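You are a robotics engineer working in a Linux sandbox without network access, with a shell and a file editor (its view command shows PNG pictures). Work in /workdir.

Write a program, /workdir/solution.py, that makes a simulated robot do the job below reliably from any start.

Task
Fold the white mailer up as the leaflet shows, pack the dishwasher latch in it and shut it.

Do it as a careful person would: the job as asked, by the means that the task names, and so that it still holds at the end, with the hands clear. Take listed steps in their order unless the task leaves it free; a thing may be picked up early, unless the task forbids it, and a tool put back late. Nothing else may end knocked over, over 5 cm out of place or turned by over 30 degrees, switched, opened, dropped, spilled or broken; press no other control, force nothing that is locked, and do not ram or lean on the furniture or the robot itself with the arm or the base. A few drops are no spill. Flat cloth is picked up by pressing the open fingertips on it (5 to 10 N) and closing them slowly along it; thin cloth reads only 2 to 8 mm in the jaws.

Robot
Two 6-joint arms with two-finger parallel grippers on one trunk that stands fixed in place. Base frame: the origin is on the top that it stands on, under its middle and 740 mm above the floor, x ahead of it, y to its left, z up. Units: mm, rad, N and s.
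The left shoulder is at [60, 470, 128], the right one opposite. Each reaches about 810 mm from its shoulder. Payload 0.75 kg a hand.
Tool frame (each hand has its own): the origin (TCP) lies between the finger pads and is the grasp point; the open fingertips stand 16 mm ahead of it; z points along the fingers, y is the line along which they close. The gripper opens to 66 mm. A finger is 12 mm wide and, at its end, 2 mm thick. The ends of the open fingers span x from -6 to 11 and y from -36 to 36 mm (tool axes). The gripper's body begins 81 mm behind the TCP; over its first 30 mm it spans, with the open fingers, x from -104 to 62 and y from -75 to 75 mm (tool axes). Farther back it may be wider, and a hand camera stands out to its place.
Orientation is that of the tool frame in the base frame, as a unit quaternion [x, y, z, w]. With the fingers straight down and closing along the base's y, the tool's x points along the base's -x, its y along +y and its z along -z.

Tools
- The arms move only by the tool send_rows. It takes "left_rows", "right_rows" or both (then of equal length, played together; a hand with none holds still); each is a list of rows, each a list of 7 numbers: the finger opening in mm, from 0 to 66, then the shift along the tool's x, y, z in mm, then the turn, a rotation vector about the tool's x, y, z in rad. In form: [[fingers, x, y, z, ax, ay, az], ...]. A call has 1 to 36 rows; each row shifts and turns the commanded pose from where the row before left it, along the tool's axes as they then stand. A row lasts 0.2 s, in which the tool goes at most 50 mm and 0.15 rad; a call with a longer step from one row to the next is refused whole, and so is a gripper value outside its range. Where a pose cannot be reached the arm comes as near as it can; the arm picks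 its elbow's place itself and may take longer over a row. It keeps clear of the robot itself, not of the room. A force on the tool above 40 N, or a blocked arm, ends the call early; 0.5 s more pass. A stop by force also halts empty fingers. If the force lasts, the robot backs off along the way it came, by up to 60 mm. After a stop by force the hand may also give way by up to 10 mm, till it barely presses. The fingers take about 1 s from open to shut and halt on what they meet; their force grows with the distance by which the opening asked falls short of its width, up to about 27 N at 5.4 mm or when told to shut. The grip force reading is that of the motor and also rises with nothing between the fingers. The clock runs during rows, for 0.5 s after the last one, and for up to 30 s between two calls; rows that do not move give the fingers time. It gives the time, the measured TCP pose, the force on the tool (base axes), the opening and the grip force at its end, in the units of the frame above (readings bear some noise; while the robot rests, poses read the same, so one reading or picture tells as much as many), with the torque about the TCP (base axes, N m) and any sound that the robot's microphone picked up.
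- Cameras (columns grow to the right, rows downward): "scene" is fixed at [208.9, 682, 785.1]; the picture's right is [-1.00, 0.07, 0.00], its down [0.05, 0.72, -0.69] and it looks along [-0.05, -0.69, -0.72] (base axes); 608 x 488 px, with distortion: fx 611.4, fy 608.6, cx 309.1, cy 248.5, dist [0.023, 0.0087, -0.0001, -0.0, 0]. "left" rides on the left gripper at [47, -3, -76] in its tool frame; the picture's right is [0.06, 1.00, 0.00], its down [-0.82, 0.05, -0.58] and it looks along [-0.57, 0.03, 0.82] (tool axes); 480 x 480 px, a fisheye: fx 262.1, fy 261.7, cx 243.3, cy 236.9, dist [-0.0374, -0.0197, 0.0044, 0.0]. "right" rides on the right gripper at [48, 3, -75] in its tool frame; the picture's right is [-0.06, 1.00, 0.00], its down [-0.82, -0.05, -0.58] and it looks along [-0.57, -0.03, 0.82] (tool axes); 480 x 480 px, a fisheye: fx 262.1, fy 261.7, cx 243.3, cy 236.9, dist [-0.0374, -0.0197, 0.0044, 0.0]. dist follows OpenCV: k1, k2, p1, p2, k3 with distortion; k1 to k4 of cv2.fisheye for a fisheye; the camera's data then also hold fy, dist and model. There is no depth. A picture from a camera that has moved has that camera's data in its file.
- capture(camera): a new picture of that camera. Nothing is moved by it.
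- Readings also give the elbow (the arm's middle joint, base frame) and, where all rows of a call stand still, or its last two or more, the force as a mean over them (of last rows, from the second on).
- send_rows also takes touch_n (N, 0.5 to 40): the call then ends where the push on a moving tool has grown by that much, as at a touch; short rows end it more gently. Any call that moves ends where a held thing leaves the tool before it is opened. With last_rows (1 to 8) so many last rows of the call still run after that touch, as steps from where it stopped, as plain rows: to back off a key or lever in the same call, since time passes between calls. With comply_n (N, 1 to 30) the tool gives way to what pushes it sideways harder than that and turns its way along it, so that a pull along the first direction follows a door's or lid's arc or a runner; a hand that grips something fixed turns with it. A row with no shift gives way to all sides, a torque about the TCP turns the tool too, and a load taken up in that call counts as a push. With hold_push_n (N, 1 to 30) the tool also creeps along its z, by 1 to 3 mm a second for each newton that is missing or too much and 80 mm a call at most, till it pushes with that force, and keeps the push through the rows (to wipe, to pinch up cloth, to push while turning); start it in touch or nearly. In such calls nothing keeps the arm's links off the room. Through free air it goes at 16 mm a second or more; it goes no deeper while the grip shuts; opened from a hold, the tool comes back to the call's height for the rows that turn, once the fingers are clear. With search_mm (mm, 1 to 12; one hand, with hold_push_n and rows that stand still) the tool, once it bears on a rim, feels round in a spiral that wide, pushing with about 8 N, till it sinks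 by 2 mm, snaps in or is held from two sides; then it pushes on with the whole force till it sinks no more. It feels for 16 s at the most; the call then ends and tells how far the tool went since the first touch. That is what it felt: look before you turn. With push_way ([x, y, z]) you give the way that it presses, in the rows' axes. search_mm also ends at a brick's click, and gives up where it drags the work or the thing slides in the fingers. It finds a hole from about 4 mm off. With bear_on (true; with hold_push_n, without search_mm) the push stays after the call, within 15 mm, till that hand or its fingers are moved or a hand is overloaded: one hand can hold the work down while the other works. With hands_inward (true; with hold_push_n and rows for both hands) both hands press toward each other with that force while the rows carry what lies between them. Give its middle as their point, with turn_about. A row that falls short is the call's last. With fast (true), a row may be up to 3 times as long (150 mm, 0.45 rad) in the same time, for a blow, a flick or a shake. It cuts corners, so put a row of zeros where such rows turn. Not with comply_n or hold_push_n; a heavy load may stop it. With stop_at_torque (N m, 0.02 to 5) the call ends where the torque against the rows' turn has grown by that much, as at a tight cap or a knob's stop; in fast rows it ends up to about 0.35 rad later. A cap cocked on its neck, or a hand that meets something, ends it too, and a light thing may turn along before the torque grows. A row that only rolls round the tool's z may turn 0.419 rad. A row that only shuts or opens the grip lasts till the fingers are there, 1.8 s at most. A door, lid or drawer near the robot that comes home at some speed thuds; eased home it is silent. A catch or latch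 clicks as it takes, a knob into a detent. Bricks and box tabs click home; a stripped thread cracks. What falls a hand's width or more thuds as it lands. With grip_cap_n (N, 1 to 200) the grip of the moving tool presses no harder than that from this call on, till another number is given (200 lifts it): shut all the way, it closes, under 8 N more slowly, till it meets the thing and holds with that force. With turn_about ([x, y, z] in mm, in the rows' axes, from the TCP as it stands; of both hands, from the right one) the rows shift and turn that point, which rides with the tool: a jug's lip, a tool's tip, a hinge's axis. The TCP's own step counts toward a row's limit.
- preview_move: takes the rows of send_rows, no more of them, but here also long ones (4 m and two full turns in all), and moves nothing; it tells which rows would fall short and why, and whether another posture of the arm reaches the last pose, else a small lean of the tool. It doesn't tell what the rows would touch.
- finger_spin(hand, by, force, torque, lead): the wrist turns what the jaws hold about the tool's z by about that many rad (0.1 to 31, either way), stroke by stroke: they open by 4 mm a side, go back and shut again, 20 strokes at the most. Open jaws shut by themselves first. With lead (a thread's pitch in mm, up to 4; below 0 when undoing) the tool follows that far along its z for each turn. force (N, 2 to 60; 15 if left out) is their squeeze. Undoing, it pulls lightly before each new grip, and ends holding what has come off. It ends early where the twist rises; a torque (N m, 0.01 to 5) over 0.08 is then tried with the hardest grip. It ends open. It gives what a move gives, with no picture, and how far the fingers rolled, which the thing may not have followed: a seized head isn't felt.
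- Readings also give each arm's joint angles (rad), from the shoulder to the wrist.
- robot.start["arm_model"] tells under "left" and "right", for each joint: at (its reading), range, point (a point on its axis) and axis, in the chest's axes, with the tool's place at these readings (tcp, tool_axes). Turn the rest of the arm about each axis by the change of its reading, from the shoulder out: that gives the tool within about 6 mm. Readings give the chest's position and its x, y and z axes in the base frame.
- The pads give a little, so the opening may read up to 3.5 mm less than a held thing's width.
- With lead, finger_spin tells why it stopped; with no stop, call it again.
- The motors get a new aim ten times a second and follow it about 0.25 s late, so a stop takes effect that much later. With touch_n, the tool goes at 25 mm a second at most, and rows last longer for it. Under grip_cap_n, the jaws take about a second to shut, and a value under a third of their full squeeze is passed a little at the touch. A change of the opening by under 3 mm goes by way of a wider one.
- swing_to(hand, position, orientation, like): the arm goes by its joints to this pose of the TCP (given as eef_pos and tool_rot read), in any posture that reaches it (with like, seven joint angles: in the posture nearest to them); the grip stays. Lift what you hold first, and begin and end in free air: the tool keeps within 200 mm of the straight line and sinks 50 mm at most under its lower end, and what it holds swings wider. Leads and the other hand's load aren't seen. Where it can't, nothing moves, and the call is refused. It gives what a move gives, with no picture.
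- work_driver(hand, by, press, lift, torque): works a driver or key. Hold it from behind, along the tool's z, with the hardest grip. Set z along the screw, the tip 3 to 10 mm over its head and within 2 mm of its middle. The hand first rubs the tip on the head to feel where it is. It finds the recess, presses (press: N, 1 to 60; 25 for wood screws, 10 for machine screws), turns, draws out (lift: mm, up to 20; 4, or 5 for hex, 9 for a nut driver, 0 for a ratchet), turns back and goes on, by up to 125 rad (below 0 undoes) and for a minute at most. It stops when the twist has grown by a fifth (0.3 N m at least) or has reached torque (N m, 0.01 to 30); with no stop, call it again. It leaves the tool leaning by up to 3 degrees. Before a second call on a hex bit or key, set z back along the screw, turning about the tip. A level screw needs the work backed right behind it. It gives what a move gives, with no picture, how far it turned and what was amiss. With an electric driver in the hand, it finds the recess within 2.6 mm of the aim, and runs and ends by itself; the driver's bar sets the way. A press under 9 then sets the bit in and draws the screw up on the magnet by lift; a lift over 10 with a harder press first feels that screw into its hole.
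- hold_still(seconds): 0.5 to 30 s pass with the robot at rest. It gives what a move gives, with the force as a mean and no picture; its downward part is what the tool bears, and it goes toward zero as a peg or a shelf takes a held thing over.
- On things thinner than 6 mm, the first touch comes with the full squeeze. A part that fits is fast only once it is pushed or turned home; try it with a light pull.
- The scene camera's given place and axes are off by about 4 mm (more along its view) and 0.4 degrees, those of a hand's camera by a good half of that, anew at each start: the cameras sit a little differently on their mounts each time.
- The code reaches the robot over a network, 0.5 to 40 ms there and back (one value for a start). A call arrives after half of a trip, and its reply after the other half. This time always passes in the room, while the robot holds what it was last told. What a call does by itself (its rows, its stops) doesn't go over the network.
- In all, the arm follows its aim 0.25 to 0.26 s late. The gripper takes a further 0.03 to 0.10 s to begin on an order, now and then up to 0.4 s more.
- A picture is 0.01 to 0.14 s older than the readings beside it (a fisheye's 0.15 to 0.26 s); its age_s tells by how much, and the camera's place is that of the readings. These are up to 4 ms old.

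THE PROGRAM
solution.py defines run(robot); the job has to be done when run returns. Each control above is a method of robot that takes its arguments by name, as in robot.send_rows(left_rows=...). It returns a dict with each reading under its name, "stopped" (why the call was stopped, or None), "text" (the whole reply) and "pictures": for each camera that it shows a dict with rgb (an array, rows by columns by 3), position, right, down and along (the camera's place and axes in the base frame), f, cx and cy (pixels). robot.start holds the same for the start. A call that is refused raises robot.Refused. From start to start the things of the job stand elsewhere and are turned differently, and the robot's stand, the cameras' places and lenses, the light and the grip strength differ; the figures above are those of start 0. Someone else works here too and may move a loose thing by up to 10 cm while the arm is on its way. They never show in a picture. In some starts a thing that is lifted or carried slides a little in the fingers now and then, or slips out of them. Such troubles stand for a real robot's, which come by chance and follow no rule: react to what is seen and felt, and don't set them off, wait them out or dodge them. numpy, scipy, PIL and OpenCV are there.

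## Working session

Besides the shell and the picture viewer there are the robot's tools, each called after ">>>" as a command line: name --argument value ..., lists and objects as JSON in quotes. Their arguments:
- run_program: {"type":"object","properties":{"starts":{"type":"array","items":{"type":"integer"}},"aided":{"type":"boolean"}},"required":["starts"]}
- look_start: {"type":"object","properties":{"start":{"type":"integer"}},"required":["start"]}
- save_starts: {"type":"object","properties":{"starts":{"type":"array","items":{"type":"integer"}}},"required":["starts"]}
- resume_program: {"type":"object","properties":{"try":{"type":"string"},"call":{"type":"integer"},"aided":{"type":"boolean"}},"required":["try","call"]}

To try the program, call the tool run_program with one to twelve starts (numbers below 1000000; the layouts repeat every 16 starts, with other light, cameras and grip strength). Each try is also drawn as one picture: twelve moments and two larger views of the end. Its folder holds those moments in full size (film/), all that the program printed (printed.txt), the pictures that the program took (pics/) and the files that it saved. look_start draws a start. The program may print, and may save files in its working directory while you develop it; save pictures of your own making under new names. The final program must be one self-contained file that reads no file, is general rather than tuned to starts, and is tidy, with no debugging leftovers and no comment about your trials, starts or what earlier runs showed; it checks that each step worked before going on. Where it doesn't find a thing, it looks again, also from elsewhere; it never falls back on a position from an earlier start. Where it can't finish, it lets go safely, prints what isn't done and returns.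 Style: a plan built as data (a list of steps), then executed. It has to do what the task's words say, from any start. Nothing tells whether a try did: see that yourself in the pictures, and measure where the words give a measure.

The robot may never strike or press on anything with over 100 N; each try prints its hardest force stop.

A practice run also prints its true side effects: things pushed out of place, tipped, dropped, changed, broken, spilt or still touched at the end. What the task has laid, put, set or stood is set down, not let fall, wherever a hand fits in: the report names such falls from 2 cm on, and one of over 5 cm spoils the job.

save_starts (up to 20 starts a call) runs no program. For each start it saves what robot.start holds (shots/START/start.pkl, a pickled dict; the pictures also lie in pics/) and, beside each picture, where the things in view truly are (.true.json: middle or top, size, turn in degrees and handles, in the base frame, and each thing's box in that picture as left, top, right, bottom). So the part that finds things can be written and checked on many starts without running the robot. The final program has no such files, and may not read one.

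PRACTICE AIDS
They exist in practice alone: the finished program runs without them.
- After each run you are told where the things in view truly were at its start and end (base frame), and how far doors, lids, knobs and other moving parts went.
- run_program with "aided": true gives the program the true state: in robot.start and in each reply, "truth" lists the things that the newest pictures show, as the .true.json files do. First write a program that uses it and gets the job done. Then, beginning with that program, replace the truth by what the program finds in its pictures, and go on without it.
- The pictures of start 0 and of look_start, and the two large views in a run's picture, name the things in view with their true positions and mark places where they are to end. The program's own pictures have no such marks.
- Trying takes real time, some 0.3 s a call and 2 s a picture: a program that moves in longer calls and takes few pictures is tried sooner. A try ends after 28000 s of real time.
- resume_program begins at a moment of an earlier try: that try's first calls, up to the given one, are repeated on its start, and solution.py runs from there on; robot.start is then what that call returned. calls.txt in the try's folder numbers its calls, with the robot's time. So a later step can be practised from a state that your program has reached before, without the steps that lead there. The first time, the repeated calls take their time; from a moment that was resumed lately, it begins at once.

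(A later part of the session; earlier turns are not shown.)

```bash
cd /workdir; cat src/p1.py
```

```text
"""Fold the white mailer, pack the dishwasher latch in it and shut it.

Lengths are mm, forces N and angles degrees (joint angles rad). The hand cameras find the
mailer, calibrate the arms on it and check every step. PLAN, at the end, lists the steps.
"""
import re
from collections import namedtuple

import cv2
import numpy as np
from scipy.optimize import least_squares
from scipy.spatial.transform import Rotation


class Failed(Exception):
    """A step did not do what it should."""


def require(condition, trouble):
    if not condition:
        raise Failed(trouble)


# ---------------------------------------------------------------- geometry

def heading(deg):
    return np.array([np.cos(np.radians(deg)), np.sin(np.radians(deg))])


def rot(vector):
    return cv2.Rodrigues(np.asarray(vector, float))[0]


def rotvec(matrix):
    return Rotation.from_matrix(matrix).as_rotvec()


def Rx(deg):
    return rot([np.radians(deg), 0, 0])


def Ry(deg):
    return rot([0, np.radians(deg), 0])


def Rz(deg):
    return rot([0, 0, np.radians(deg)])


def tool(tilt, azimuth, roll):
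    """Fingers leaning by tilt from straight down toward azimuth; at roll 0 they close level."""
    return Rz(azimuth) @ Ry(180 - tilt) @ Rz(roll)


# ---------------------------------------------------------------- arms

SIDE = {'left': 1, 'right': -1}
UPPER_ARM, FOREARM, HAND, ELBOW_BEND = 305.9, 300.0, 200.0, 0.1961
LIMITS = np.array([[-3.05, 3.05], [-1.81, 1.22], [0.04, 3.10], [-3.05, 3.05], [-1.83, 2.19], [-3.05, 3.05]])
JOINT_GIVE = np.radians([0.14, 0.14, 0.25, 0.6, 0.6, 1.0])  # per N m
TIP = np.array([2.5, 0, 16])  # between the fingertips, in tool axes
OPEN = 66


def shoulder(hand):
    return np.array([60., 470 * SIDE[hand], 128])


def chain(hand, q):
    """TCP, tool axes, and a point on each joint's axis with that axis."""
    s = -SIDE[hand]
    base = shoulder(hand)
    R0 = rot([0, 0, s * q[0]])
    elbow = base + R0 @ rot([0, q[1] + ELBOW_BEND, 0])[:, 2] * UPPER_ARM
    R2 = R0 @ rot([0, q[1] + q[2], 0])
    wrist = elbow + R2[:, 2] * FOREARM
    R3 = R2 @ rot([0, 0, s * q[3]])
    R5 = R3 @ rot([0, q[4], 0]) @ rot([0, 0, s * q[5]])
    points = np.array([base, base, elbow, wrist, wrist, wrist])
    axes = np.array([[0, 0, s], R0[:, 1], R0[:, 1], s * R2[:, 2], R3[:, 1], s * R5[:, 2]])
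    return wrist + R5[:, 2] * HAND, R5, points, axes


def forward(hand, q):
    return chain(hand, q)[:2]


def inverse(hand, p, R):
    """The postures that put the TCP at p with the axes R."""
    s = -SIDE[hand]
    w = p - R[:, 2] * HAND - shoulder(hand)
    cosine = (w @ w - UPPER_ARM ** 2 - FOREARM ** 2) / (2 * UPPER_ARM * FOREARM)
    if abs(cosine) > 1:
        return []
    bend, azimuth = np.arccos(cosine), np.arctan2(w[1], w[0])
    lean = np.arctan2(np.hypot(w[0], w[1]), w[2]) - np.arctan2(FOREARM * np.sin(bend), UPPER_ARM + FOREARM * cosine)
    W = (rot([0, 0, azimuth]) @ rot([0, lean + bend, 0])).T @ R
    postures = [np.array([s * azimuth, lean - ELBOW_BEND, bend + ELBOW_BEND, s * np.arctan2(k * W[1, 2], k * W[0, 2]),
                          k * np.arccos(np.clip(W[2, 2], -1, 1)), s * np.arctan2(k * W[2, 1], -k * W[2, 0])])
                for k in (1, -1)]
    return [q for q in postures if leeway(q) >= 0]


def leeway(q):
    return min((q - LIMITS[:, 0]).min(), (LIMITS[:, 1] - q).min())


def nearest(postures, q):
    return min(postures, key=lambda other: abs(other - q).sum())


def slack(hand, q):
    """How far each joint sags under the arm's weight, and how far it sticks by friction."""
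    _, R, points, axes = chain(hand, q)
    masses = [(0.8, points[1:3].mean(0), 1), (0.8, points[2:4].mean(0), 3), (0.9, points[3] + R @ [-10, 0, 70], 5)]
    load = np.zeros(6)
    for mass, centre, last in masses:
        arm = centre - points
        load += (np.arange(6) <= last) * mass * 9.8e-3 * (axes[:, 1] * arm[:, 0] - axes[:, 0] * arm[:, 1])
    sag = np.array([0, 0.11, -0.4, 0, 0, 0]) + [0, 0.135, 0.265, 0.75, 0.5, 0] * load
    return np.radians(sag), np.radians([0.28, 0.16 + 0.072 * abs(load[1]), 0.48, 0.17, 0.13, 0.25])


class Pose:
    """The tool point `at` lies at p, the tool has the axes R and pushes with `push`."""

    def __init__(self, p, R, gap=0, push=(0, 0, 0), at=TIP):
        self.p, self.R, self.gap = np.array(p, float), R, gap
        self.push, self.at = np.array(push, float), np.array(at, float)

    @property
    def tcp(self):
        return self.p - self.R @ self.at

    def shifted(self, x=0, y=0, z=0):
        return Pose(self.p + [x, y, z], self.R, self.gap, self.push, self.at)

    def turned(self, R):
        return Pose(R @ self.p, R @ self.R, self.gap, R @ self.push, self.at)

    def mirrored(self):
        S = np.diag([1., -1, 1])
        return Pose(S @ self.p, S @ self.R @ S, self.gap, S @ self.push, S @ self.at)

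    def toward(self, goal, share):
        start = self.tcp + self.R @ goal.at
        return Pose(start + (goal.p - start) * share, self.R @ rot(rotvec(self.R.T @ goal.R) * share),
                    self.gap + (goal.gap - self.gap) * share, self.push + (goal.push - self.push) * share, goal.at)


def finger(R, direction, gap):
    """The tip of that finger which lies toward the direction, in tool axes."""
    return TIP + [0, np.sign(R[:, 1] @ direction) * gap / 2, 0]


class Arm:
    """Turns wanted poses into commands that allow for sag, friction, load and the joints' offsets."""

    def __init__(self, hand, reply):
        self.hand = hand
        self.offsets = np.zeros(6)  # true minus read joint angles
        self.mount = np.zeros(6)  # true minus given place and turn of the camera
        self.read(reply)
        self.grip = OPEN if self.gap > 60 else max(0., self.gap)
        self.stay()

    def read(self, reply):
        q = np.delete(reply[self.hand + '_joint angles'], 2)
        R = Rotation.from_quat(reply[self.hand + '_tool_rot']).as_matrix()
        same = nearest(inverse(self.hand, np.array(reply[self.hand + '_eef_pos']), R) or [q], q)
        self.q = (q + same) / 2 if abs(same - q).max() < 0.004 else q
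        self.gap = reply[self.hand + '_finger_gap']

    def stay(self):
        """Aim at where the arm is; gives the joint command that keeps it there."""
        p, R = forward(self.hand, self.q + self.offsets)
        return self.aim(Pose(p + R @ TIP, R, self.grip), self.q, np.zeros(6))

    def aim(self, pose, q, drag, wind=0):
        sag, stick = slack(self.hand, q)
        joints = q - sag + stick * drag + wind
        self.pose, self.wanted, self.drag, self.wind = pose, q, drag, wind
        self.command = forward(self.hand, joints)
        return joints

    def row(self, pose):
        postures = inverse(self.hand, pose.tcp, pose.R)
        require(postures, f'the {self.hand} hand cannot reach')
        q = nearest(postures, self.wanted) - self.offsets
        require(abs(q - self.wanted).max() < 1, f'the {self.hand} wrist is at its limit')
        _, _, points, axes = chain(self.hand, q)
        wind = np.cross(axes, pose.p - points) @ pose.push / 1000 * JOINT_GIVE
        drag = np.clip(self.drag + (q + wind - self.wanted - self.wind) / np.radians(0.08), -1, 1)
        p, R = self.command
        self.aim(pose, q, drag, wind)
        if abs(pose.gap - self.grip) > 3.1 or pose.gap in (0, OPEN):  # smaller changes would open the jaws first
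            self.grip = float(np.clip(pose.gap, 0, OPEN))
        return [self.grip, *(R.T @ (self.command[0] - p)).tolist(), *rotvec(R.T @ self.command[1]).tolist()]

    def posture(self, path):
        """The posture for the path's first pose from which the rest is followed best, or None."""
        def merit(q):
            worst, twist = leeway(q), abs(q[3])
            for a, b in zip(path, path[1:]):
                for pose in (a.toward(b, share) for share in (0.25, 0.5, 0.75, 1)):
                    q, before = nearest(inverse(self.hand, pose.tcp, pose.R) or [q + 9], q), q
                    if abs(q - before).max() > 1.3:
                        return -1
                    worst = min(worst, leeway(q))
            return min(worst, 0.25) - 0.01 * twist
        return max(inverse(self.hand, path[0].tcp, path[0].R), key=merit, default=None)

    def miss(self):
        """Where the tool point is, less where it should be."""
        p, R = forward(self.hand, self.q + self.offsets)
        return p + R @ self.pose.at - self.pose.p


class Arms:
    """Both arms, moved through poses in the base frame."""

    def __init__(self, robot):
        self.robot = robot
        self.arm = {hand: Arm(hand, robot.start) for hand in SIDE}
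        self.clicks = 0

    def call(self, control, **arguments):
        try:
            reply = getattr(self.robot, control)(**arguments)
        except self.robot.Refused as refusal:
            raise Failed(f'{control} was refused: {refusal}')
        for arm in self.arm.values():
            arm.read(reply)
        self.clicks += str(reply.get('heard')).count('click')
        return reply

    def wait(self, seconds):
        self.call('hold_still', seconds=seconds)

    def move(self, speed=120, **paths):
        """Each hand follows its list of poses in straight legs, in step with the other."""
        steps = {hand: [] for hand in paths}
        last = {hand: self.arm[hand].pose for hand in paths}
        for i in range(max(map(len, paths.values()))):
            legs = {hand: (last[hand], path[min(i, len(path) - 1)]) for hand, path in paths.items()}
            need = max(max(np.linalg.norm(b.tcp - a.tcp) / (0.2 * speed), abs(b.gap - a.gap) / 14,
                           np.linalg.norm(rotvec(a.R.T @ b.R)) / min(0.11, 0.002 * speed),
                           np.linalg.norm(b.push - a.push) / 4) for a, b in legs.values())
            count = max(1, int(np.ceil(need - 1e-6)))
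            for hand, (a, b) in legs.items():
                steps[hand] += [a.toward(b, (k + 1) / count) for k in range(count)]
                last[hand] = b
        total = len(next(iter(steps.values())))
        for i in range(0, total, 36):
            idle = {hand: [arm.pose] for hand, arm in self.arm.items() if hand not in paths}
            rows = {hand + '_rows': [self.arm[hand].row(pose) for pose in poses[i:i + 36]]
                    for hand, poses in steps.items()}
            stop = self.call('send_rows', **rows)['stopped']
            if stop:
                # A flap that brushes both fingers counts as a held thing, so that stop is no failure.
                require('left the tool' in stop, f'the move was stopped: {stop}')
                self.settle()
                if idle:
                    self.move(**idle)
                row = re.search(r'row (\d+)', stop)
                done = min(i + max(1, int(row[1]) - 1 if row else 1), total - 1)
                return self.move(speed, **{hand: poses[done:] for hand, poses in steps.items()})

    def settle(self):
        """After a stop the robot's commanded poses are unknown: set them anew, where the hands are."""
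        for arm in self.arm.values():
            self.send_joints(arm, arm.stay())

    def swing(self, hand, path):
        """By the joints to the path's first pose, in a posture that suits the rest of it."""
        arm, goal = self.arm[hand], path[0]
        q = arm.posture(path)
        require(q is not None, f'the {hand} hand cannot reach')
        q = q - arm.offsets
        self.send_joints(arm, arm.aim(Pose(goal.p, goal.R, arm.pose.gap, at=goal.at), q, np.sign(q - arm.q)))
        if goal.gap != arm.pose.gap:
            self.move(**{hand: [goal]})

    def send_joints(self, arm, joints):
        p, R = arm.command
        self.call('swing_to', hand=arm.hand, position=p.tolist(),
                  orientation=Rotation.from_matrix(R).as_quat().tolist(), like=np.insert(joints, 2, 0).tolist())
```

```bash
cd /workdir; cat src/p2.py; cat gather.py
```

```text
# ---------------------------------------------------------------- the mailer
# Its frame has the origin under the middle of the base, x toward the front wall and z up.
# A name's + or - tells the side (y). A shape maps panel names to hinge angles.

CARD = 3
Panel = namedtuple('Panel', 'parent hinge axis outline')
Place = namedtuple('Place', 'x y yaw')


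def blank():
    panels = {}

    def add(name, parent, hinge, axis, outline):
        panels[name] = Panel(parent, np.array([*hinge, CARD / 2]), np.array([*axis, 0.]), np.array(outline, float))

    def both(half):
        return half + [(x, -y) for x, y in half[::-1]]

    notch = [tuple([107, 0] + 10.3 * heading(180 - a)) for a in (15, 40, 65, 90)]
    add('base', None, (0, 0), (0, 1), both([(56.5, 90), (56.5, 93.4), (-56.5, 93.4), (-56.5, 90)]))
    add('front', 'base', (56.5, 0), (0, -1), both(notch + [(107, 90), (56.5, 90)]))
    add('back', 'base', (-56.5, 0), (0, 1), both([(-56.5, 90), (-107.7, 90), (-107.7, 82)]))
    add('lid', 'back', (-107.7, 0), (0, 1), both([(-107.7, 82), (-218, 82), (-218, 76.5)]))
    add('tuck', 'lid', (-218, 0), (0, 1),
        both([(-218, 76.5), (-245, 76.5), (-253.5, 73.5), (-259.5, 67.5), (-262, 59)]))
    ear = [(59.5, 90), (104, 90), (103, 116), (88.5, 141), (62.5, 141), (59.5, 138)]
    tabs = [(53.5, 151.1), (51, 198.5), (40, 198.5), (39, 201.5), (20, 201.5), (19, 198.5)]
    for s, side in ((1, '+'), (-1, '-')):
        for name, parent, hinge, outline in (
                ('front ear', 'front', 90, ear),
                ('back ear', 'back', 90, [(-x, y) for x, y in ear[::-1]]),
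                ('outer', 'base', 93.4, [(-57, 93.4), (57, 93.4), (57, 144.4), (-57, 144.4)]),
                ('top', 'outer' + side, 144.4, [(-54, 144.4), (54, 144.4), (54, 151.1), (-54, 151.1)]),
                ('inner', 'top' + side, 151.1, tabs + [(-x, y) for x, y in tabs[::-1]]),
                ('wing', 'lid', 82, [(-209.5, 82), (-109.5, 82), (-112, 90), (-118, 98), (-129, 107.5),
                                     (-156, 123), (-196, 123)])):
            add(name + side, parent, (0, s * hinge), (s, 0), [(x, s * y) for x, y in outline][::s])
    return panels


PANELS = blank()
SLOTS = [np.array([(a * 18, b * 83.5), (a * 41, b * 83.5), (a * 41, b * 87.8), (a * 18, b * 87.8)])[::-a * b]
         for a in (1, -1) for b in (1, -1)]


def along(outline, step):
    """Points on a closed outline at most `step` apart, and the edge's direction at each."""
    points, directions = [], []
    for a, b in zip(outline, np.roll(outline, -1, 0)):
        length = np.linalg.norm(b - a)
        count = int(np.ceil(length / step))
        points += [a + (b - a) * k / count for k in range(count)]
        directions += [(b - a) / length] * count
    return np.array(points), np.array(directions)


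def flat_edges():
    """Points on the free edges of the flat blank's upper face, with their outward normals."""
    points, normals = [], []
    for outline, step in [(panel.outline, 4) for panel in PANELS.values()] + [(slot, 2) for slot in SLOTS]:
        for p, t in zip(*along(outline, step)):
            p, n = p + 0.3 * step * t, np.array([t[1], -t[0]])
            if step == 2 or all(cv2.pointPolygonTest(np.float32(panel.outline), tuple(p + 0.5 * n), False) < 0
                                for panel in PANELS.values()):
                points.append([*p, CARD])
                normals.append([*n, 0])
    return np.array(points), np.array(normals)


EDGE_POINTS, EDGE_NORMALS = flat_edges()
RIMS = {name: np.pad(along(panel.outline, 25)[0], ((0, 0), (0, 1))) + [0, 0, CARD / 2]
        for name, panel in PANELS.items()}


def frame(place):
    return np.array([place[0], place[1], 0.]), Rz(place[2])


def panel_frames(place, shape):
    frames = {None: frame(place)}
    for name, panel in PANELS.items():
        origin, axes = frames[panel.parent]
        R = rot(panel.axis * np.radians(shape.get(name, 0)))
        frames[name] = origin + axes @ (panel.hinge - R @ panel.hinge), axes @ R
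    return frames


def mailer_faces(place, shape, eye):
    """The outline of each panel's face that is turned to the eye."""
    frames = panel_frames(place, shape)
    faces = []
    for name, rim in RIMS.items():
        origin, axes = frames[name]
        points = rim @ axes.T + origin
        faces.append(points + axes[:, 2] * CARD / 2 * np.sign((eye - points[0]) @ axes[:, 2]))
    return faces


# ---------------------------------------------------------------- pictures

OPEN_FINGERS = [[(0, 205), (130, 175), (178, 168), (178, 225), (118, 400), (100, 415), (240, 440), (240, 480), (0, 480)],
                [(480, 205), (350, 175), (312, 168), (312, 225), (368, 400), (385, 415), (240, 440), (240, 480), (480, 480)]]


def sample(image, pixels):
    pixels = np.float32(pixels)
    return cv2.remap(image, pixels[..., 0], pixels[..., 1], cv2.INTER_LINEAR)


class Shot:
    """A picture from a hand's camera, with its pixels sorted into card, wood and dark."""

    def __init__(self, arm, picture):
        self.arm, self.q, self.lens = arm, arm.q.copy(), picture
        p, R = forward(arm.hand, arm.q)
        axes = np.stack([picture['right'], picture['down'], picture['along']], 1)
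        self.given = R.T @ (picture['position'] - p), R.T @ Rotation.from_matrix(axes).as_matrix()
        red, green, self.blue = cv2.split(cv2.GaussianBlur(np.float32(picture['rgb']), (0, 0), 0.7))
        free = np.zeros(red.shape, np.uint8)
        cv2.circle(free, (int(picture['cx']), int(picture['cy'])), 262, 1, -1)
        cv2.fillPoly(free, np.int32(OPEN_FINGERS), 0)
        self.free = np.float32(free)
        warmth = np.log((red + 10) / (self.blue + 10))
        woody = (free > 0) & (warmth > 0.5) & (red > 80) & (green > 0.5 * red)
        warm = np.median(warmth[woody]) if woody.any() else 0.9
        pale = (free > 0) & (warmth < 0.4 * warm)
        self.light = green / (np.percentile(green[pale], 95) if pale.any() else 255)
        lit = self.free * np.clip((self.light - 0.3) / 0.08, 0, 1)
        self.wood = np.clip((warmth / warm - 0.6) / 0.2 + 0.5, 0, 1) * self.free * (red > 55) * (green > 0.5 * red)
        self.card = lit * (1 - self.wood)
        self.dark = (self.free - lit) * (1 - self.wood)

    def camera(self, offsets=None, mount=None):
        """Place and axes of the camera, by the arm's calibration or a trial one."""
        if offsets is None:
            offsets, mount = self.arm.offsets, self.arm.mount
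        p, R = forward(self.arm.hand, self.q + offsets)
        return p + R @ (self.given[0] + mount[:3]), R @ rot(mount[3:]) @ self.given[1]

    def project(self, points, camera):
        x, y, z = np.moveaxis((points - camera[0]) @ camera[1], -1, 0)
        r = np.hypot(x, y) + 1e-9
        angle = np.minimum(np.arctan2(r, z), 1.4)
        k = angle * np.polyval([*self.lens['dist'][3::-1], 1], angle ** 2) / r
        return np.stack([self.lens['f'] * x * k + self.lens['cx'], self.lens['fy'] * y * k + self.lens['cy']], -1)

    def from_above(self, image, xs, ys, z=0):
        """The image laid on a level grid; rows run along x."""
        x, y = np.meshgrid(xs, ys, indexing='ij')
        return sample(image, self.project(np.stack([x, y, np.full(x.shape, z)], -1), self.camera()))

    def ground(self):
        """x and y of the point at table height that each pixel looks at."""
        v, u = np.indices(self.free.shape)
        a, b = (u - self.lens['cx']) / self.lens['f'], (v - self.lens['cy']) / self.lens['fy']
        r = np.hypot(a, b) + 1e-9
        angles = np.linspace(0, 1.4, 100)
        angle = np.interp(r, angles * np.polyval([*self.lens['dist'][3::-1], 1], angles ** 2), angles)
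        p, R = self.camera()
        rays = np.stack([a / r * np.sin(angle), b / r * np.sin(angle), np.cos(angle)], -1) @ R.T
        reach = p[2] / np.maximum(-rays[..., 2], 1e-3)
        return p[0] + rays[..., 0] * reach, p[1] + rays[..., 1] * reach


def search(shot, evidence, outlines, cell, z, yaws):
    """Where on the table the outlines best have evidence inside and none round them: (share, place)."""
    xs, ys = np.arange(-60, 480, cell), np.arange(-480, 480, cell)
    half = int(max(np.linalg.norm(outline, axis=1).max() for outline in outlines) / cell) + 5
    grid = shot.from_above(evidence, *(np.pad(v, half, 'reflect', reflect_type='odd') for v in (xs, ys)), z)
    best = (-1, None)
    for yaw in yaws:
        inside = np.zeros((2 * half + 1,) * 2, np.uint8)
        for outline in outlines:
            cv2.fillPoly(inside, [np.int32(((outline @ Rz(yaw)[:2, :2].T)[:, ::-1] / cell + half) * 16)], 1, shift=4)
        kernel = np.ones((7, 7), np.uint8)
        band, ring = inside - 0.8 * cv2.erode(inside, kernel), cv2.dilate(inside, kernel) - inside
        template = np.float32(band / band.sum() - ring / ring.sum()) / 2
        _, share, _, (j, i) = cv2.minMaxLoc(cv2.matchTemplate(grid, template, cv2.TM_CCORR))
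        if share > best[0]:
            best = share, Place(xs[i], ys[j], yaw)
    return best


def search_blank(shot):
    return search(shot, shot.card - shot.wood, [panel.outline for panel in PANELS.values()], 6., CARD,
                  range(-180, 180, 5))


Sighting = namedtuple('Sighting', 'shot camera weight')


def sight_blank(shot, guesses):
    """The camera's pose in the flat blank's frame, fitted to the blank's edges; None if they are not seen."""
    brightness = np.log(shot.blue + 25)
    clear = shot.free - cv2.dilate(cv2.morphologyEx(shot.dark, cv2.MORPH_OPEN, np.ones((13, 13))), np.ones((5, 5)))
    nudges = np.diag([0.1] * 3 + [0.001] * 3)
    damping = np.diag([1 / 6] * 3 + [25] * 3) ** 2

    def moved(camera, step):
        return rot(step[3:]) @ camera[0] + step[:3], rot(step[3:]) @ camera[1]

    def refine(camera, reaches):
        for reach in reaches:
            pixels = shot.project(EDGE_POINTS, camera)
            t = shot.project(EDGE_POINTS + np.cross(EDGE_NORMALS, [0, 0, 0.5]), camera) - pixels
            normal = np.stack([-t[:, 1], t[:, 0]], 1) / (np.linalg.norm(t, axis=1)[:, None] + 1e-9)
            normal *= np.sign((normal * (shot.project(EDGE_POINTS + EDGE_NORMALS / 2, camera) - pixels)).sum(1))[:, None]
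            spacing = 0.5 if reach < 6 else 1
            offsets = np.arange(-reach - 1, reach + 1.01, spacing)
            line = pixels[:, None] + normal[:, None] * offsets[:, None]
            profile = sample(brightness if reach > 3 else shot.blue, line)
            fall = (profile[:, :-2] - profile[:, 2:]) / (2 * spacing) * (sample(clear, line[:, 1:-1]) > 0.9)
            if reach <= 3:
                fall /= profile.mean(1)[:, None] + 25
            liking = np.minimum(fall, 0.25) * np.exp(-0.5 * (offsets[1:-1] / reach) ** 2) + 0.05 * fall
            k = np.clip(liking.argmax(1), 1, fall.shape[1] - 2)
            before, peak, after = (fall[np.arange(len(k)), k + d] for d in (-1, 0, 1))
            edge = offsets[k + 1] + spacing * np.clip((before - after) / 2 / np.minimum(before - 2 * peak + after, -1e-6), -1, 1)
            visible = sample(clear, pixels[None])[0] > 0.9
            found = visible & (peak > 0.06)
            J = np.stack([((shot.project(EDGE_POINTS, moved(camera, d)) - pixels) * normal).sum(1) / d.sum()
                          for d in nudges], 1)
            step = np.zeros(6)
            for n in range(6):
                weight = found / (1 + ((edge - J @ step) / (0.3 * reach * 0.8 ** n + 0.2)) ** 2) ** 1.5
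                information = J.T @ (J * weight[:, None]) + damping
                step = np.linalg.solve(information, J.T @ (weight * edge))
            camera = moved(camera, step)
        return (found & (abs(edge - J @ step) < 1)).sum(), visible.sum(), camera, information

    p, R = shot.camera()
    starts = []
    for origin, axes in map(frame, guesses):
        camera = axes.T @ (p - origin), axes.T @ R
        starts += [moved(camera, np.array([0, 0, z, a, b, 0])) for z, a, b in
                   ((0, 0, 0), (0, 0.05, 0), (0, -0.05, 0), (0, 0, 0.05), (0, 0, -0.05), (12, 0, 0), (-12, 0, 0))]
    rough = max((refine(camera, (24, 16, 10, 6, 4, 4)) for camera in starts), key=lambda fit: fit[0])
    hits, visible, camera, information = refine(rough[2], (4, 3, 2, 2))
    if hits < max(100, 0.55 * visible):
        return None
    spread = 16 * np.linalg.inv(information) + np.diag([0.5] * 3 + [0.002] * 3) ** 2
    return Sighting(shot, camera, np.linalg.cholesky(np.linalg.inv(spread)).T)


def calibrate(arms, sightings, place):
    """Set the arms' offsets so that all sightings agree on the blank; gives its place and each one's misfit."""
    prior = np.tile([0.02] * 6 + [2.5] * 3 + [0.004] * 3, 2)

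    def misfits(x):
        origin, axes = frame(x[24:])
        rows = []
        for shot, (p, R), weight in sightings:
            own = x[:12] if shot.arm.hand == 'left' else x[12:24]
            eye, eye_axes = shot.camera(own[:6], own[6:])
            turn = axes.T @ eye_axes @ R.T
            rows.append(weight @ np.r_[axes.T @ (eye - origin) - turn @ p, cv2.Rodrigues(turn)[0].ravel()])
        return np.array(rows)

    start = np.concatenate([np.r_[arms[hand].offsets, arms[hand].mount] for hand in SIDE] + [place])
    x = least_squares(lambda x: np.r_[misfits(x).ravel(), x[:24] / prior], start, x_scale=np.r_[prior, 5, 5, 1],
                      loss='soft_l1', f_scale=2, max_nfev=12).x
    for hand, own in zip(SIDE, (x[:12], x[12:24])):
        arms[hand].offsets, arms[hand].mount = own[:6], own[6:]
    return Place(*x[24:]), np.linalg.norm(misfits(x), axis=1)
import sys,pickle
exec(open('/workdir/src/p1.py').read())
EYE=np.array([47,0,-76.]); SIGHT=np.array([-np.sin(.25),0,np.cos(.25)])
def view(h,c,t,az,roll,d):
    v=c-shoulder(h); s=SIDE[h]; R=tool(t,np.degrees(np.arctan2(v[1],v[0]))+s*az,s*roll); return Pose(c-d*R@SIGHT,R,66,at=EYE)
VIEWS=[(0,0,0,310),(20,0,45,310),(40,-45,90,230),(40,-45,135,230),(55,-45,90,310),(55,-45,0,310),(55,-45,-45,310),(55,-45,-90,310),(20,-45,-135,230),(0,-90,-90,310)]
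def run(robot):
    A=Arms(robot); log=[]
    def shot(h,tag):
        A.wait(.5); r=robot.capture(camera=h); log.append((h,tag,A.arm[h].q.copy(),{k:v for k,v in r.items() if k!='pictures'},r['pictures'][h]))
    def high(h,t,y=230): return Pose([240,SIDE[h]*y,310],tool(t,0,0),66)
    for h in SIDE: A.swing(h,[high(h,-15)])
    for h in SIDE: shot(h,'s1')
    A.move(**{h:[high(h,10)] for h in SIDE})
    for h in SIDE: shot(h,'s2')
    m=[t for e in log for t in e[3]['truth'] if t['name']=='white mailer'][0]; c=np.array([*m['centre'][:2],0.])+Rz(m['yaw']-90)@[-20,0,0]
    for h in SIDE:
        o='left' if h=='right' else 'right'; A.swing(o,[high(o,0,420)])
        for v in VIEWS:
            w=view(h,c,*v); q=A.arm[h].posture([w])
            if q is None or leeway(q)<.1 or (m['centre'][1]>150 and w.p[0]>330): print('skip',h,v); continue
            try: A.swing(h,[w]); shot(h,v)
            except Failed as e: print(h,v,e); A.settle()
    pickle.dump(log,open('log.pkl','wb'))
```

```bash
cd /workdir; cat stages.py; cat job.py
```

```text
from job import *
EDGE=408
def wall(a,r=42,T=0,t=35,y=25,g=36,N=0):
    R=tool(t,180,90); c,s=cs(a); u=np.array([c,0,s]); n=np.array([-s,0,c])
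    return Way(np.array([56.5,y,1.5])+r*u-1.5*n,R,g,T*n-N*u,pad(R,[1,0,0],g))
def to_edge(j): j.drag((EDGE-107+24,-165),0); j.s=-1; j.go(far=[Way([0,-110,100],tool(15,90,90),0)])
def front_up(j):
    j.s=-1
    def hold(z,N=0): return Way([-22,-48,z],tool(25,42,180),66,[0,0,-N])
    j.swing(far=hold(90),near=[wall(50,95,t=25),wall(-15,62,t=46),wall(90)])
    j.go(far=[hold(14)],near=[wall(12,64,t=42)]); j.go(40,far=[hold(4,25)],near=[wall(-12,62,t=46)]); j.go(40,near=[wall(-18,43,t=46)]); j.st('under')
    j.go(60,near=[wall(0,t=46,T=2),wall(15,t=46,T=5),wall(30,t=45,T=6)]); j.st(30)
    if j.a('front wall')<15: return False
    j.go(60,near=[wall(a,T=7) for a in range(50,146,15)]+[wall(148,T=10)]); j.st(148); j.wait(25); j.st('held')
    j.go(60,near=[wall(a) for a in range(140,60,-15)]); j.st('rel')
    j.go(near=[wall(55,70),wall(65,100,t=20)],far=[hold(10),hold(90),Way([-60,-200,120],hold(0).R,66)]); j.st("free")
def grip(a,r=36,g=0,up=0,y=22,tip=0):
    c,s=cs(a); return Way([56.5+r*c,y,1.5+r*s+up],tool(90-a+tip,180,90),g,at=(0,0,0))
def rolled(w,deg,y,up): R=Rx(deg); o=np.array([0,y,0]); return Way(o+R@(w.p-o)+[0,0,up],R@w.R,w.gap,at=w.at)
def carry(j,c,yaw):
    a=j.a('front wall',80); j.go(near=[grip(a,85,40),grip(a,g=40)]); j.go(near=[grip(a)]); j.go(40,near=[grip(a,up=8)]); j.st('lifted')
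    j.c,j.M=np.array([*c,0.]),Rz(yaw); j.go(80,near=[grip(a,up=8)]); j.go(30,near=[grip(a)]); j.go(near=[grip(a,g=40),grip(a,85,40)]); j.st('carried')
def to_a(j): j.s=-1; carry(j,(215,-110),40)
def peg(a,r=112,y=None,t=58,g=None,T=0,off=0):
    g=np.interp(a,[20,80],[66,36]) if g is None else g; y=np.interp(a,[40,100],[90,72]) if y is None else y
    R=tool(t,-90,-90)@Rz(-min(max(a,0),90)); c,s=cs(a); n=np.array([s,0,c]); slope=np.tan(np.arcsin(np.cos(np.radians(t))*max(c,0)))
    return Way(np.array([-56.5-r*c,y,1.5+r*s])-n*(1.5+(123-y)*slope+off),R,g,T*n,pad(R,-n,g))
def back_up(j):
    j.s=-1; a=j.a('front wall',80)
    def far(**k): return mirror(grip(a,**k))
    def low(y,z): w=peg(0); w.p=np.array([-168,y,z]); return w
    j.go(near=[Way([30,130,150],grip(a).R,66)]); j.swing(near=[low(140,60),low(140,8)]+[peg(x) for x in range(20,140,20)],far=[far(r=110,g=40),far(),rolled(far(),9,-123,21)])
    j.go(near=[low(140,8)],far=[far(g=40)]); j.go(far=[far()]); j.go(40,far=[rolled(far(),9,-123,21)]); j.st('lifted'); j.pic('scene','near')
    j.go(60,near=[low(90,8),low(90,14)]); j.go(40,far=[far()]); j.st('down'); j.go(far=[far(g=40),far(r=85,g=40)])
    def hold(z,N=0): return Way([10,-45,z],tool(20,80,180),40,[0,0,-N])
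    j.swing(far=[hold(100),hold(4)]); j.go(far=[hold(20)]); j.go(30,far=[hold(4,25)]); j.st('hold')
    if j.a('back wall')<3: return False
    j.go(60,near=[peg(x,T=2) for x in (20,40,60,82)]); j.st(82); j.wait(15); j.go(60,near=[peg(x) for x in (60,36)]); j.st('rel')
def back_over(j):
    j.s=-1
    def hold(z,N=0,y=-122): return Way([17,y,z],tool(32,90,180),34,[0,0,-N])
    j.go(far=[hold(15,y=-45),hold(25)]); j.go(30,far=[hold(10),hold(4,25)]); j.st('hold'); j.card(('wingN',),front=83,back=139)
    j.go(60,near=[peg(x,T=2) for x in (50,65,80,100,115,130)]+[peg(142,T=3)]); j.st(146)
    j.pic('scene','near'); j.wait(25); j.st('held')
    j.go(60,near=[peg(x) for x in (130,110,90,78)]); j.st('rel'); j.card(('wingN',),back=82); j.go(near=[peg(78,y=160)],far=[hold(10),hold(100,y=-170)]); j.st('free')
def rest(): return Way([30,190,130],tool(15,-90,-90),0)
def move_box(j,c,yaw):
    a=j.a('front wall',82); j.card(('front',)); j.swing(near=[grip(a,100,40),grip(a)]); carry(j,c,yaw); j.card()
def to_b(j): j.s=-1; j.go(far=[Way([90,-230,140],tool(32,90,180),34)]); j.park('far'); move_box(j,(215,-110),-25)
def base(z,N=0): return Way([3,-19-max(z-30,0)*.3,z],tool(25,118,195),0,[0,0,-N])
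def ear(e,sx,a=83,r=38,z=17,T=0,off=5):
    c,s=cs(e); n=np.array([sx*c,s,0]); E=[0,45,90,130,170]
    beta=np.interp(e,E,[75,80,85,95,110] if sx>0 else [95,65,58,45,42]); t=np.interp(e,E,[32,32,34,36,42] if sx>0 else [42,38,36,34,38])
    return Way(np.array([sx*(56.5+z/np.tan(np.radians(a))-r*s),90+r*c,z])+off*n,tool(t,beta-180,180),0,-T*n)
def ears(j):
    j.swing(far=[base(110),base(4)]); j.go(far=[base(20)]); j.go(30,far=[base(4,20)]); j.st('hold')
    for sx,k in((1,'fearN'),(-1,'bearN')):
        a=j.a('front wall' if sx>0 else 'back wall',82); j.card((k,))
        def out(z): w=ear(-25,sx,a); w.p=w.p+[0,45,z]; return w
        j.swing(near=[out(70)]+[ear(e,sx) for e in(0,90,170)])
        j.see(); j.go(near=[out(70),out(10),ear(-20,sx,a)]); j.st('at')
        j.go(60,near=[ear(e,sx,a,T=2) for e in range(0,100,15)]); j.st(90)
        j.go(60,near=[ear(e,sx,a,T=3) for e in (105,120,135,150,157 if sx>0 else 150)]); j.wait(10); j.st('held')
        w=ear(80,sx,a); w.p=w.p+[0,90,30]
        j.go(80,near=[ear(e,sx,a) for e in (150,135,120,105,90)]+[w]); j.st('rel'); j.card(**{k:92})
    def nudge(x,y=108): return Way([x,y,105],tool(50,-90,180),0)
    j.card(('wingN',)); j.go(near=[nudge(-20,170),nudge(-115,170),nudge(-115)]); j.go(60,near=[nudge(-52)]); j.st('nudged'); j.go(60,near=[nudge(-85),nudge(-85,170),nudge(0,200)])
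    j.go(far=[base(10),base(90)]); j.st('free')
def ears_p(j): j.s=1; return ears(j)
def jaws(U,L,x=10,g=None):
    d=np.subtract(U,L); t=np.degrees(np.arctan2(d[1],-d[0])); R=tool(t,-90,-90); w=np.hypot(*d)
    return Way([x,*L],R,w if g is None else g,at=pad(R,[0,1,0],w))
def side_up(j,second=False):
    a=j.a('front wall',80); j.card(('outerN','topN','innerN')+(('outerF','topF','innerF','fearF') if second else('front',)))
    if second: g=lambda a=0,r=36,g=0: mirror(seat(r-12,g=g,x=16)); pivot,roll=-95,8
    else: g=lambda a=a,**k: mirror(grip(a,**k)); pivot,roll=-201,6
    j.swing(far=[g(r=100,g=40),g()],near=[side(15,150,t=40),side(5,70,t=50),side(90,42,t=55),jaws((84,22),(95,22))])
    j.go(far=[g(g=40)],near=[side(3,125,t=50)]); j.go(far=[g()]); j.go(40,far=[rolled(g(88),roll,pivot,2)]); j.st('lifted')
    j.go(60,near=[side(5,75,t=50)]); j.go(40,far=[g(88)]); j.st('down'); j.go(far=[g(85,g=40),g(85,r=100,g=40)]); j.card(('outerN','topN','innerN'))
    j.swing(far=[base(90),base(4)]); j.go(far=[base(20)]); j.go(30,far=[base(4,25)]); j.st('hold')
    if j.a('near outer wall')<2: return False
    j.go(60,near=[side(20,62,0,1,t=50),fold(27,40,36)]); j.st('raised'); j.go(near=[fold(27,40)]); j.st('grasp')
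    j.go(60,near=[fold(22,65)]); j.st(65); j.go(60,near=[fold(14,90),fold(8,113)]); j.st('crease'); j.pic('near'); j.wait(8)
    j.go(60,near=[fold(20,108),fold(40,104),fold(55,108)]); j.st('up'); j.go(60,near=[fold(35,96)]); j.go(near=[fold(28,88,36)]); j.st('open'); j.go(near=[fold(28,88,36,d=85)]); j.st('rel')
def D(a): return np.array(cs(a))
def knee(f,th): return np.array([93.4,1.5])+51*D(f)+6.7*D(f+min(th,100))
def fold(f,psi,g=0,d=-1,x=10): return Way([x,*(np.array([93.4,1.5])+51*D(f)+d*D(psi))],tool(90-psi,-90,-90),g)
def over(f,th,F=(0,0),r=31,rl=21,g=None,dg=0):
    U=knee(f,th)+r*D(f+th)+1.5*D(f+th-90); L=np.array([93.4,1.5])+rl*D(f)+1.5*D(f-90); U[1]=max(U[1],L[1])
    w=jaws(U,L,g=g); w.push=np.array([0,*F],float); w.gap+=dg; return w
def lower(y,z,t=50,g=66,x=10): R=tool(t,-90,-90); return Way([x,y,z],R,g,at=pad(R,[0,1,0],g))
def seat(z,N=0,g=0,x=10): return Way([x,90,z],tool(0,-90,-90),g,[0,0,-N])
def side_over(j):
    j.card(('outerN','topN','innerN'))
    j.go(near=[lower(200,75),lower(155,12)],far=[base(4,25)]); j.see(); j.go(60,near=[side(14,43,t=50,x=10)]); j.st('under')
    j.go(60,near=[side(a,42,T=4,t=50,x=10) for a in (30,45,60,75,88)]); j.st(87)
    j.go(40,near=[over(86,64,(-5,0),rl=40,g=46)]); j.st(64)
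    j.go(40,near=[over(85,82,(-3,-4),rl=35,g=46)]); j.st(82)
    j.go(40,near=[over(84,98,(-1,-8),g=46)]); j.st(98)
    j.go(40,near=[over(84,120,(-1,-9))]); j.st(120); j.go(far=[base(10),base(30),base(100)])
    def pinch(z,g,y=96,F=(0,0)): w=jaws((y-max(g,10),z),(y,z),g=g); w.push=np.array([0,*F],float); return w
    j.go(40,near=[pinch(21,27,F=(-4,-7))]); j.st(145); j.go(40,near=[pinch(9,27,F=(-4,-8))]); j.st(162)
    j.go(40,near=[pinch(9,0,94,F=(-3,-3))]); j.wait(2); j.st(180); j.log(j.b.r.get(j.hand('near')+'_finger_gap'))
    j.go(40,near=[pinch(10,24,102)]); j.st('open'); j.go(near=[pinch(72,24,102),seat(72),seat(60)]); j.go(20,near=[seat(54,22)]); j.st('seated'); j.card(outerN=90,topN=90,innerN=90,fearN=90,bearN=90)
    j.go(near=[seat(60),seat(90)]); j.st('free')
def side_p(j): j.s=1; return side_up(j)
def over_p(j): j.s=1; return side_over(j)
def to_c(j):
    j.s=1; j.park('far'); j.card(('outerN','topN','innerN','fearN')); H=lambda z,g=0: seat(z,g=g,x=16)
    j.go(near=[H(80,34),H(24,34)]); j.go(near=[H(24)]); j.go(40,near=[H(31)]); j.st('lifted')
    j.c,j.M=np.array([222,-5,0.]),Rz(25); j.go(80,near=[H(31)]); j.go(30,near=[H(24)]); j.go(near=[H(24,34),H(100,34)]); j.st('carried'); j.card()
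def ears_m(j): j.s=-1; return ears(j)
def side_m(j): j.s=-1; return side_up(j,True)
def over_m(j): j.s=-1; return side_over(j)
def flap(e,r=29,z=95,T=0,off=4.5,x=-57.5):
    c,s=cs(e); n=np.array([-c,s,0]); E=[0,45,90,130,170]
    return Way(np.array([x+r*s,82+r*c,z])+off*n,tool(np.interp(e,E,[68,68,66,64,62]),np.interp(e,E,[112,95,75,60,45])-180,180),0,-T*n)
def wings(j):
    base=lambda z,N=0: Way([4+max(z-30,0)*.2,-25,z],tool(14,160,168),0,[0,0,-N])
    j.swing(far=[base(110),base(4)]); j.go(far=[base(20)]); j.go(30,far=[base(4,25)]); j.st('hold'); j.card(('wingN',),back=89)
    def out(e,dy): w=flap(e); w.p=w.p+[0,dy,0]; return w
    j.swing(near=[out(-30,60)]+[flap(e) for e in(0,90,160)]); j.see(); j.go(near=[flap(-25)]); j.st('at')
    for E in((0,15,30),(45,60),(75,90),(105,120),(135,150),(162,)): j.go(50,near=[flap(e,T=6) for e in E]); j.st(E[-1])
    j.pic('near'); j.wait(20); j.st('held')
    j.go(80,near=[flap(e) for e in (150,135,120,105,90,75)]+[out(75,80)]); j.st('rel'); j.card(wingN=92); j.go(far=[base(10),base(30),base(100)]); j.st('free')
def wing_m(j): j.s=-1; j.park("near"); return wings(j)
def to_d(j):
    j.s=1; j.park('far'); j.card(('outerN','topN','innerN','fearN'),back=89,front=88); H=lambda z,g=0: seat(z,g=g,x=22)
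    j.swing(near=[H(110,34),H(24,34)]); j.go(near=[H(24,34)]); j.go(near=[H(24)]); j.go(40,near=[H(31)]); j.st('lifted')
    j.c,j.M=np.array([195,-35,0.]),Rz(-25); j.go(80,near=[H(31)]); j.go(30,near=[H(24)]); j.go(near=[H(24,34),H(100,34)]); j.st('carried'); j.card(); j.park('near')
def wing_p(j): j.s=1; return wings(j)
def pack(j):
    j.s=1; b=j.b; j.park('far'); j.park('near')
    t=T(b.r)['dishwasher latch']; c=np.array([*t['centre'][:2],0.]); yaw=(t['yaw']+135)%180-135; j.log('latch',c,yaw)
    def at(z,g): return Way(c+[0,0,z],Rz(yaw)@tool(0,0,0),g)
    def put(z,g,t=15): return Way([-2+(z-17)*.2,0,z],Ry(t)@tool(0,-90,0),g)
    b.swing('left',at(90,66),[at(5,66)]); b.move(80,left=[at(9,66)]); b.move(left=[at(9,0)]); b.move(80,left=[at(90,0)]); j.log('gap',b.r['left_finger_gap'])
    j.card(); j.go(near=[Way(j.M.T@(c-j.c)*.5+[30,0,100],put(100,0).R,0),put(100,0)]); j.go(60,near=[put(17,0)]); j.st('down'); j.pic('near'); j.go(near=[put(17,48)]); j.go(80,near=[put(100,48)]); j.st('packed')
def rim(z,N=0): return Way([5,89+max(z-54,0)*.4,z],tool(42,-90,-90),0,[0,0,-N])
def hinge(l): return np.array([-56,52.7])+110.3*D(90-l)
def tuck(j):
    j.s=1; l0=j.a('back wall',89)+j.a('lid',0)-90
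    def g(t,gap=0,d=-1,l=l0,N=0): x,z=hinge(l)+d*D(90-l-t); return Way([x,-45,z],tool(l+t,180,90),gap,[0,0,-N])
    j.card(('tuck','top+')); j.swing(near=[rim(100),rim(54)],far=[g(5,40,70),g(0),g(60),g(110)]); j.go(near=[rim(62)],far=[g(3,40,10),g(0,40)]); j.go(30,near=[rim(54,2)]); j.st('touch'); j.go(30,near=[rim(54,22)]); j.st('hold')
    if not j.dry and j.e('near')[2]<-8: return False
    j.go(far=[g(0)]); j.st('grasp')
    for t in(30,60,95): j.go(60,far=[g(t,N=6)]); j.st(t)
    j.card(('tuck','top+','lid','wing'))
    for l in(20,40,58): j.go(60,far=[g(100-l+10,l=l-10,N=3),g(100-l,l=l,N=3)]); j.st(l)
    j.wait(5); j.go(80,far=[g(42,l=45),g(42,l=28)]); j.go(far=[g(42,30,l=28),g(42,30,60,l=28)]); j.st('rel'); j.card(tuck=45,lid=26)
def lidtop(l,a,off=1.5): return hinge(l)-a*D(90-l)+off*D(180-l)
def tucktop(l,t,d): return hinge(l)+d*D(90-l-t)+1.5*D(180-l-t)
def vee(l,t,clear=5,back=0,load=1,a=40,d=33,y=-35,Fn=0):
    A,B=lidtop(l,a,1.5+clear),tucktop(l,t,d); u=B-A; R=tool(np.degrees(np.arctan2(-u[1],u[0])),180,90); g=min(66,np.hypot(*u))
    Mt=np.clip((t-43)*7,0,280); Ml=np.clip((l-26)*10,0,290); N=Mt/d; f=np.clip(((Ml-Mt)/110-N*cs(t)[0])/cs(t)[1],-.6*N,.6*N)
    F=load*(-N*D(180-l-t)+f*D(90-l-t))-Fn*D(180-l)
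    return Way(np.array([B[0],y,B[1]])-back*R[:,2],R,g,[F[0],0,F[1]],pad(R,[1,0,0],g))
def press(l,t,g=66,N=3,a=36,y=-35,off=1.5):
    x,z=lidtop(l,a,off); R=tool(t,180,90); return Way([x,y,z],R,g,[0,0,-N],pad(R,[-1,0,0],g))
def shut(j):
    j.s=1; j.go(near=[rim(54,22)]); l=j.a('lid',26); t=j.a('tuck flap',45); j.card(('top+',),lid=l,tuck=t)
    def over(t,x,z): return Way([x,-20,z],tool(t,180,90),66)
    j.go(far=[over(40,80,210),over(0,10,230),vee(l,t,8,45,0)]); j.card(('tuck','top+','lid','wing')); j.go(60,far=[vee(l,t,8,8,0)]); j.st('at')
    for L,t in((32,46),(44,56),(50,70),(53,85),(55,100),(57,112),(65,112),(70,111)):
        j.go(40,far=[vee(L,t)]); j.st((L,t))
    j.go(40,far=[vee(72,109,-1,Fn=2)]); j.st('in')
    j.pic('near','far'); j.go(40,far=[press(75,5,50,N=5,a=40)]); j.st('open'); j.go(40,far=[press(80,0,62,N=6,a=40)]); j.st(80); j.go(40,far=[press(90,0,62,N=14,a=40)]); j.st('shut'); j.wait(25)
    j.go(40,far=[press(90,0,62,N=0,off=8)]); j.st('rel'); j.go(far=[press(90,0,62,N=0,off=80)],near=[rim(60),rim(100)]); j.st('free'); j.wait(10); j.st('end')
from core import *
S=np.diag([1.,-1,1])
def pad(R,d,g=66): return TIP+[0,np.sign(R[:,1]@d)*g/2,0]
def cs(a): a=np.radians(a); return np.cos(a),np.sin(a)
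class Count:
    def __init__(s,robot): s.robot=robot; s.n=0; s.start=robot.start; s.Refused=robot.Refused
    def __getattr__(s,k):
        def f(**kw): s.n+=1; return getattr(s.robot,k)(**kw)
        return f
def play(robot,stages,base=0):
    j=Job(robot)
    if base: j.b.anchor()
    for s in stages:
        j.log('--',s.__name__,'after call',base+j.robot.n); j.see()
        if j.dry: robot.tag=s.__name__
        try:
            if s(j) is False: j.log('FAILED'); return
        except (SystemError,robot.Refused) as e: j.log('ERR',e); return
    j.log('-- end after call',base+j.robot.n)
class Job:
    """poses are written for the near hand on the +y side; s=-1 mirrors them"""
    def __init__(j,robot,start=9):
        robot=Count(robot); j.robot=robot; j.b=Bot(robot); j.log=Log(); j.s=1; j.dry='dry' in j.b.r
        for h in SIDE: j.b.arm[h].dq=np.radians(DQ[start][h]); j.b.arm[h].sync()
        if not j.dry: j.b.r=dict(j.b.r,truth=robot.capture(camera='scene').get('truth',j.b.r['truth']))
        j.c,j.M=mframe(j.b.r)
    def hand(j,k): return 'left' if (k=='near')==(j.s>0) else 'right'
    def world(j,w):
        m=S if j.s<0 else np.eye(3)
        return Way(j.c+j.M@m@w.p,j.M@m@w.R@m,w.gap,j.M@m@w.push,m@w.at)
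    def card(j,skip=(),**ang):
        """for the dry run: N/F suffix = near/far side"""
        m=lambda k:k.replace('N','+' if j.s>0 else '-').replace('F','-' if j.s>0 else '+')
        j.ang.update({m(k):v for k,v in ang.items()}); j.skip=tuple(m(k) for k in skip)
    ang={}; skip=()
    def go(j,speed=120,kw={},**p):
        if j.dry and j.ang: j.robot.robot.card=(j.c,j.M,j.ang,j.skip)
        if not j.b.move(speed,kw,**{j.hand(k):[j.world(w) for w in v] for k,v in p.items()}): j.st('STOP'); raise SystemError('stopped')
    def swing(j,**p):
        if j.dry and j.ang: j.robot.robot.card=(j.c,j.M,j.ang,j.skip)
        for k,w in p.items():
            w=[j.world(x) for x in (w if isinstance(w,list) else [w])]; j.b.swing(j.hand(k),w[0],w[1:])
    def park(j,k):
        h=j.hand(k); w=Way([330,190,150],tool(10,-90,-90),j.b.arm[h].way.gap)
        if j.dry and j.ang: j.robot.robot.card=(j.c,j.M,j.ang,j.skip)
        if h=='right': w=mirror(w); w.p[1]=-310
        j.b.swing(h,w)
    def see(j):
        if not j.dry and 'white mailer' in T(j.b.r): j.c,j.M=mframe(j.b.r)
    def e(j,k): return j.M.T@j.b.err(j.hand(k))*[1,j.s,1]
    def st(j,tag): j.log(tag,I(j.e('near')),I(j.e('far')),angs(j.b.r))
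    def a(j,k,d=50): return d if j.dry else T(j.b.r).get(k.replace('near','right' if j.s>0 else 'left').replace('far','left' if j.s>0 else 'right'),{'now':d})['now']
    def wait(j,t): j.b.take(j.robot.hold_still(seconds=t))
    def pic(j,*cams):
        for c in cams: j.robot.capture(camera=j.hand(c) if c in('near','far') else c)
    def drag(j,c,yaw):
        s,j.s=j.s,1
        def two(z,N=0): return dict(near=[Way([0,110,z],tool(15,-90,-90),0,[0,0,-N])],far=[Way([0,-110,z],tool(15,90,90),0,[0,0,-N])])
        j.swing(**{k:v[0] for k,v in two(60).items()}); j.go(80,**two(10)); j.go(30,**two(4,8))
        j.c,j.M=np.array([*c,0.]),Rz(yaw); j.go(40,**two(4,8)); j.go(30,**two(8)); j.go(**two(60)); j.see(); j.s=s; j.st('dragged')
def side(a,r,N=0,T=0,dn=0,t=8,x=0,g=66):
    R=tool(t,-90,-90); c,s=cs(a); u=np.array([0,c,s]); n=np.array([0,-s,c])
    return Way(np.array([x,93.4,1.5])+r*u-1.5*n,R,g,-N*u+T*n-[0,0,dn],pad(R,[0,1,0],g))
def front(a,r,N=0,T=0,dn=0,t=5,y=55):
    R=tool(t,180,90); c,s=cs(a); u=np.array([c,0,s]); n=np.array([-s,0,c])
    return Way(np.array([56.5,y,1.5])+r*u-1.5*n,R,66,-N*u+T*n-[0,0,dn],pad(R,[1,0,0]))
def holder(x,y,z,N=0,t=15,az=70): return Way([x,y,z],tool(t,az,180),66,[0,0,-N])
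def mirror(w): return Way(S@w.p,S@w.R@S,w.gap,S@w.push,S@w.at)

def lidpt(a,lid,r):
    c1,s1=cs(a); c2,s2=cs(a+lid); return np.array([-56.5-51.2*c1-(r-51.2)*c2,1.5+51.2*s1+(r-51.2)*s2])
def wing(a,r=146.5,N=0,T=0,dn=0,t=8,lid=None):
    R=tool(t,-18,-90); l=a*.6 if lid is None else lid; x,z=lidpt(a,l,r); c,s=cs(a+l/2)
    return Way([x,103,z-1.5],R,66,Rz(-18)@[N*c+T*s,0,-N*s+T*c-dn],pad(R,[-1,0,0]))
def peg(a,lid=0,y=106,r=110,t=55):
    f=np.clip((a-10)/60,0,1); R=Ry(f*85)@tool(t+f*15,-90,90); x,z=lidpt(a,lid,r); c,s=cs(a+lid)
    return Way([x-2*s,y,z-2*c],R,66,at=low(tool(t,-90,90),66))
def pinch(t,z=3,g=66,gc=None,dn=0,x=45,y=45):
    R=Ry(-t)@tool(0,90,0); return Way([x,y,z],R,g if gc is None else gc,[0,0,-dn],pad(R,[-1,0,0],g))
def peg(a,lid=0,y=104,r=100,t=52,N=0):
    R=tool(t,-90,-90); x,z=lidpt(a,lid,r); c,s=cs(a+lid); off=13*s+(15*c if c>0 else 0)*c if c>-.3 else 6
    return Way([x-off*s,y,max(6,z-off*c)],R,0,[N*s,0,N*c])
```

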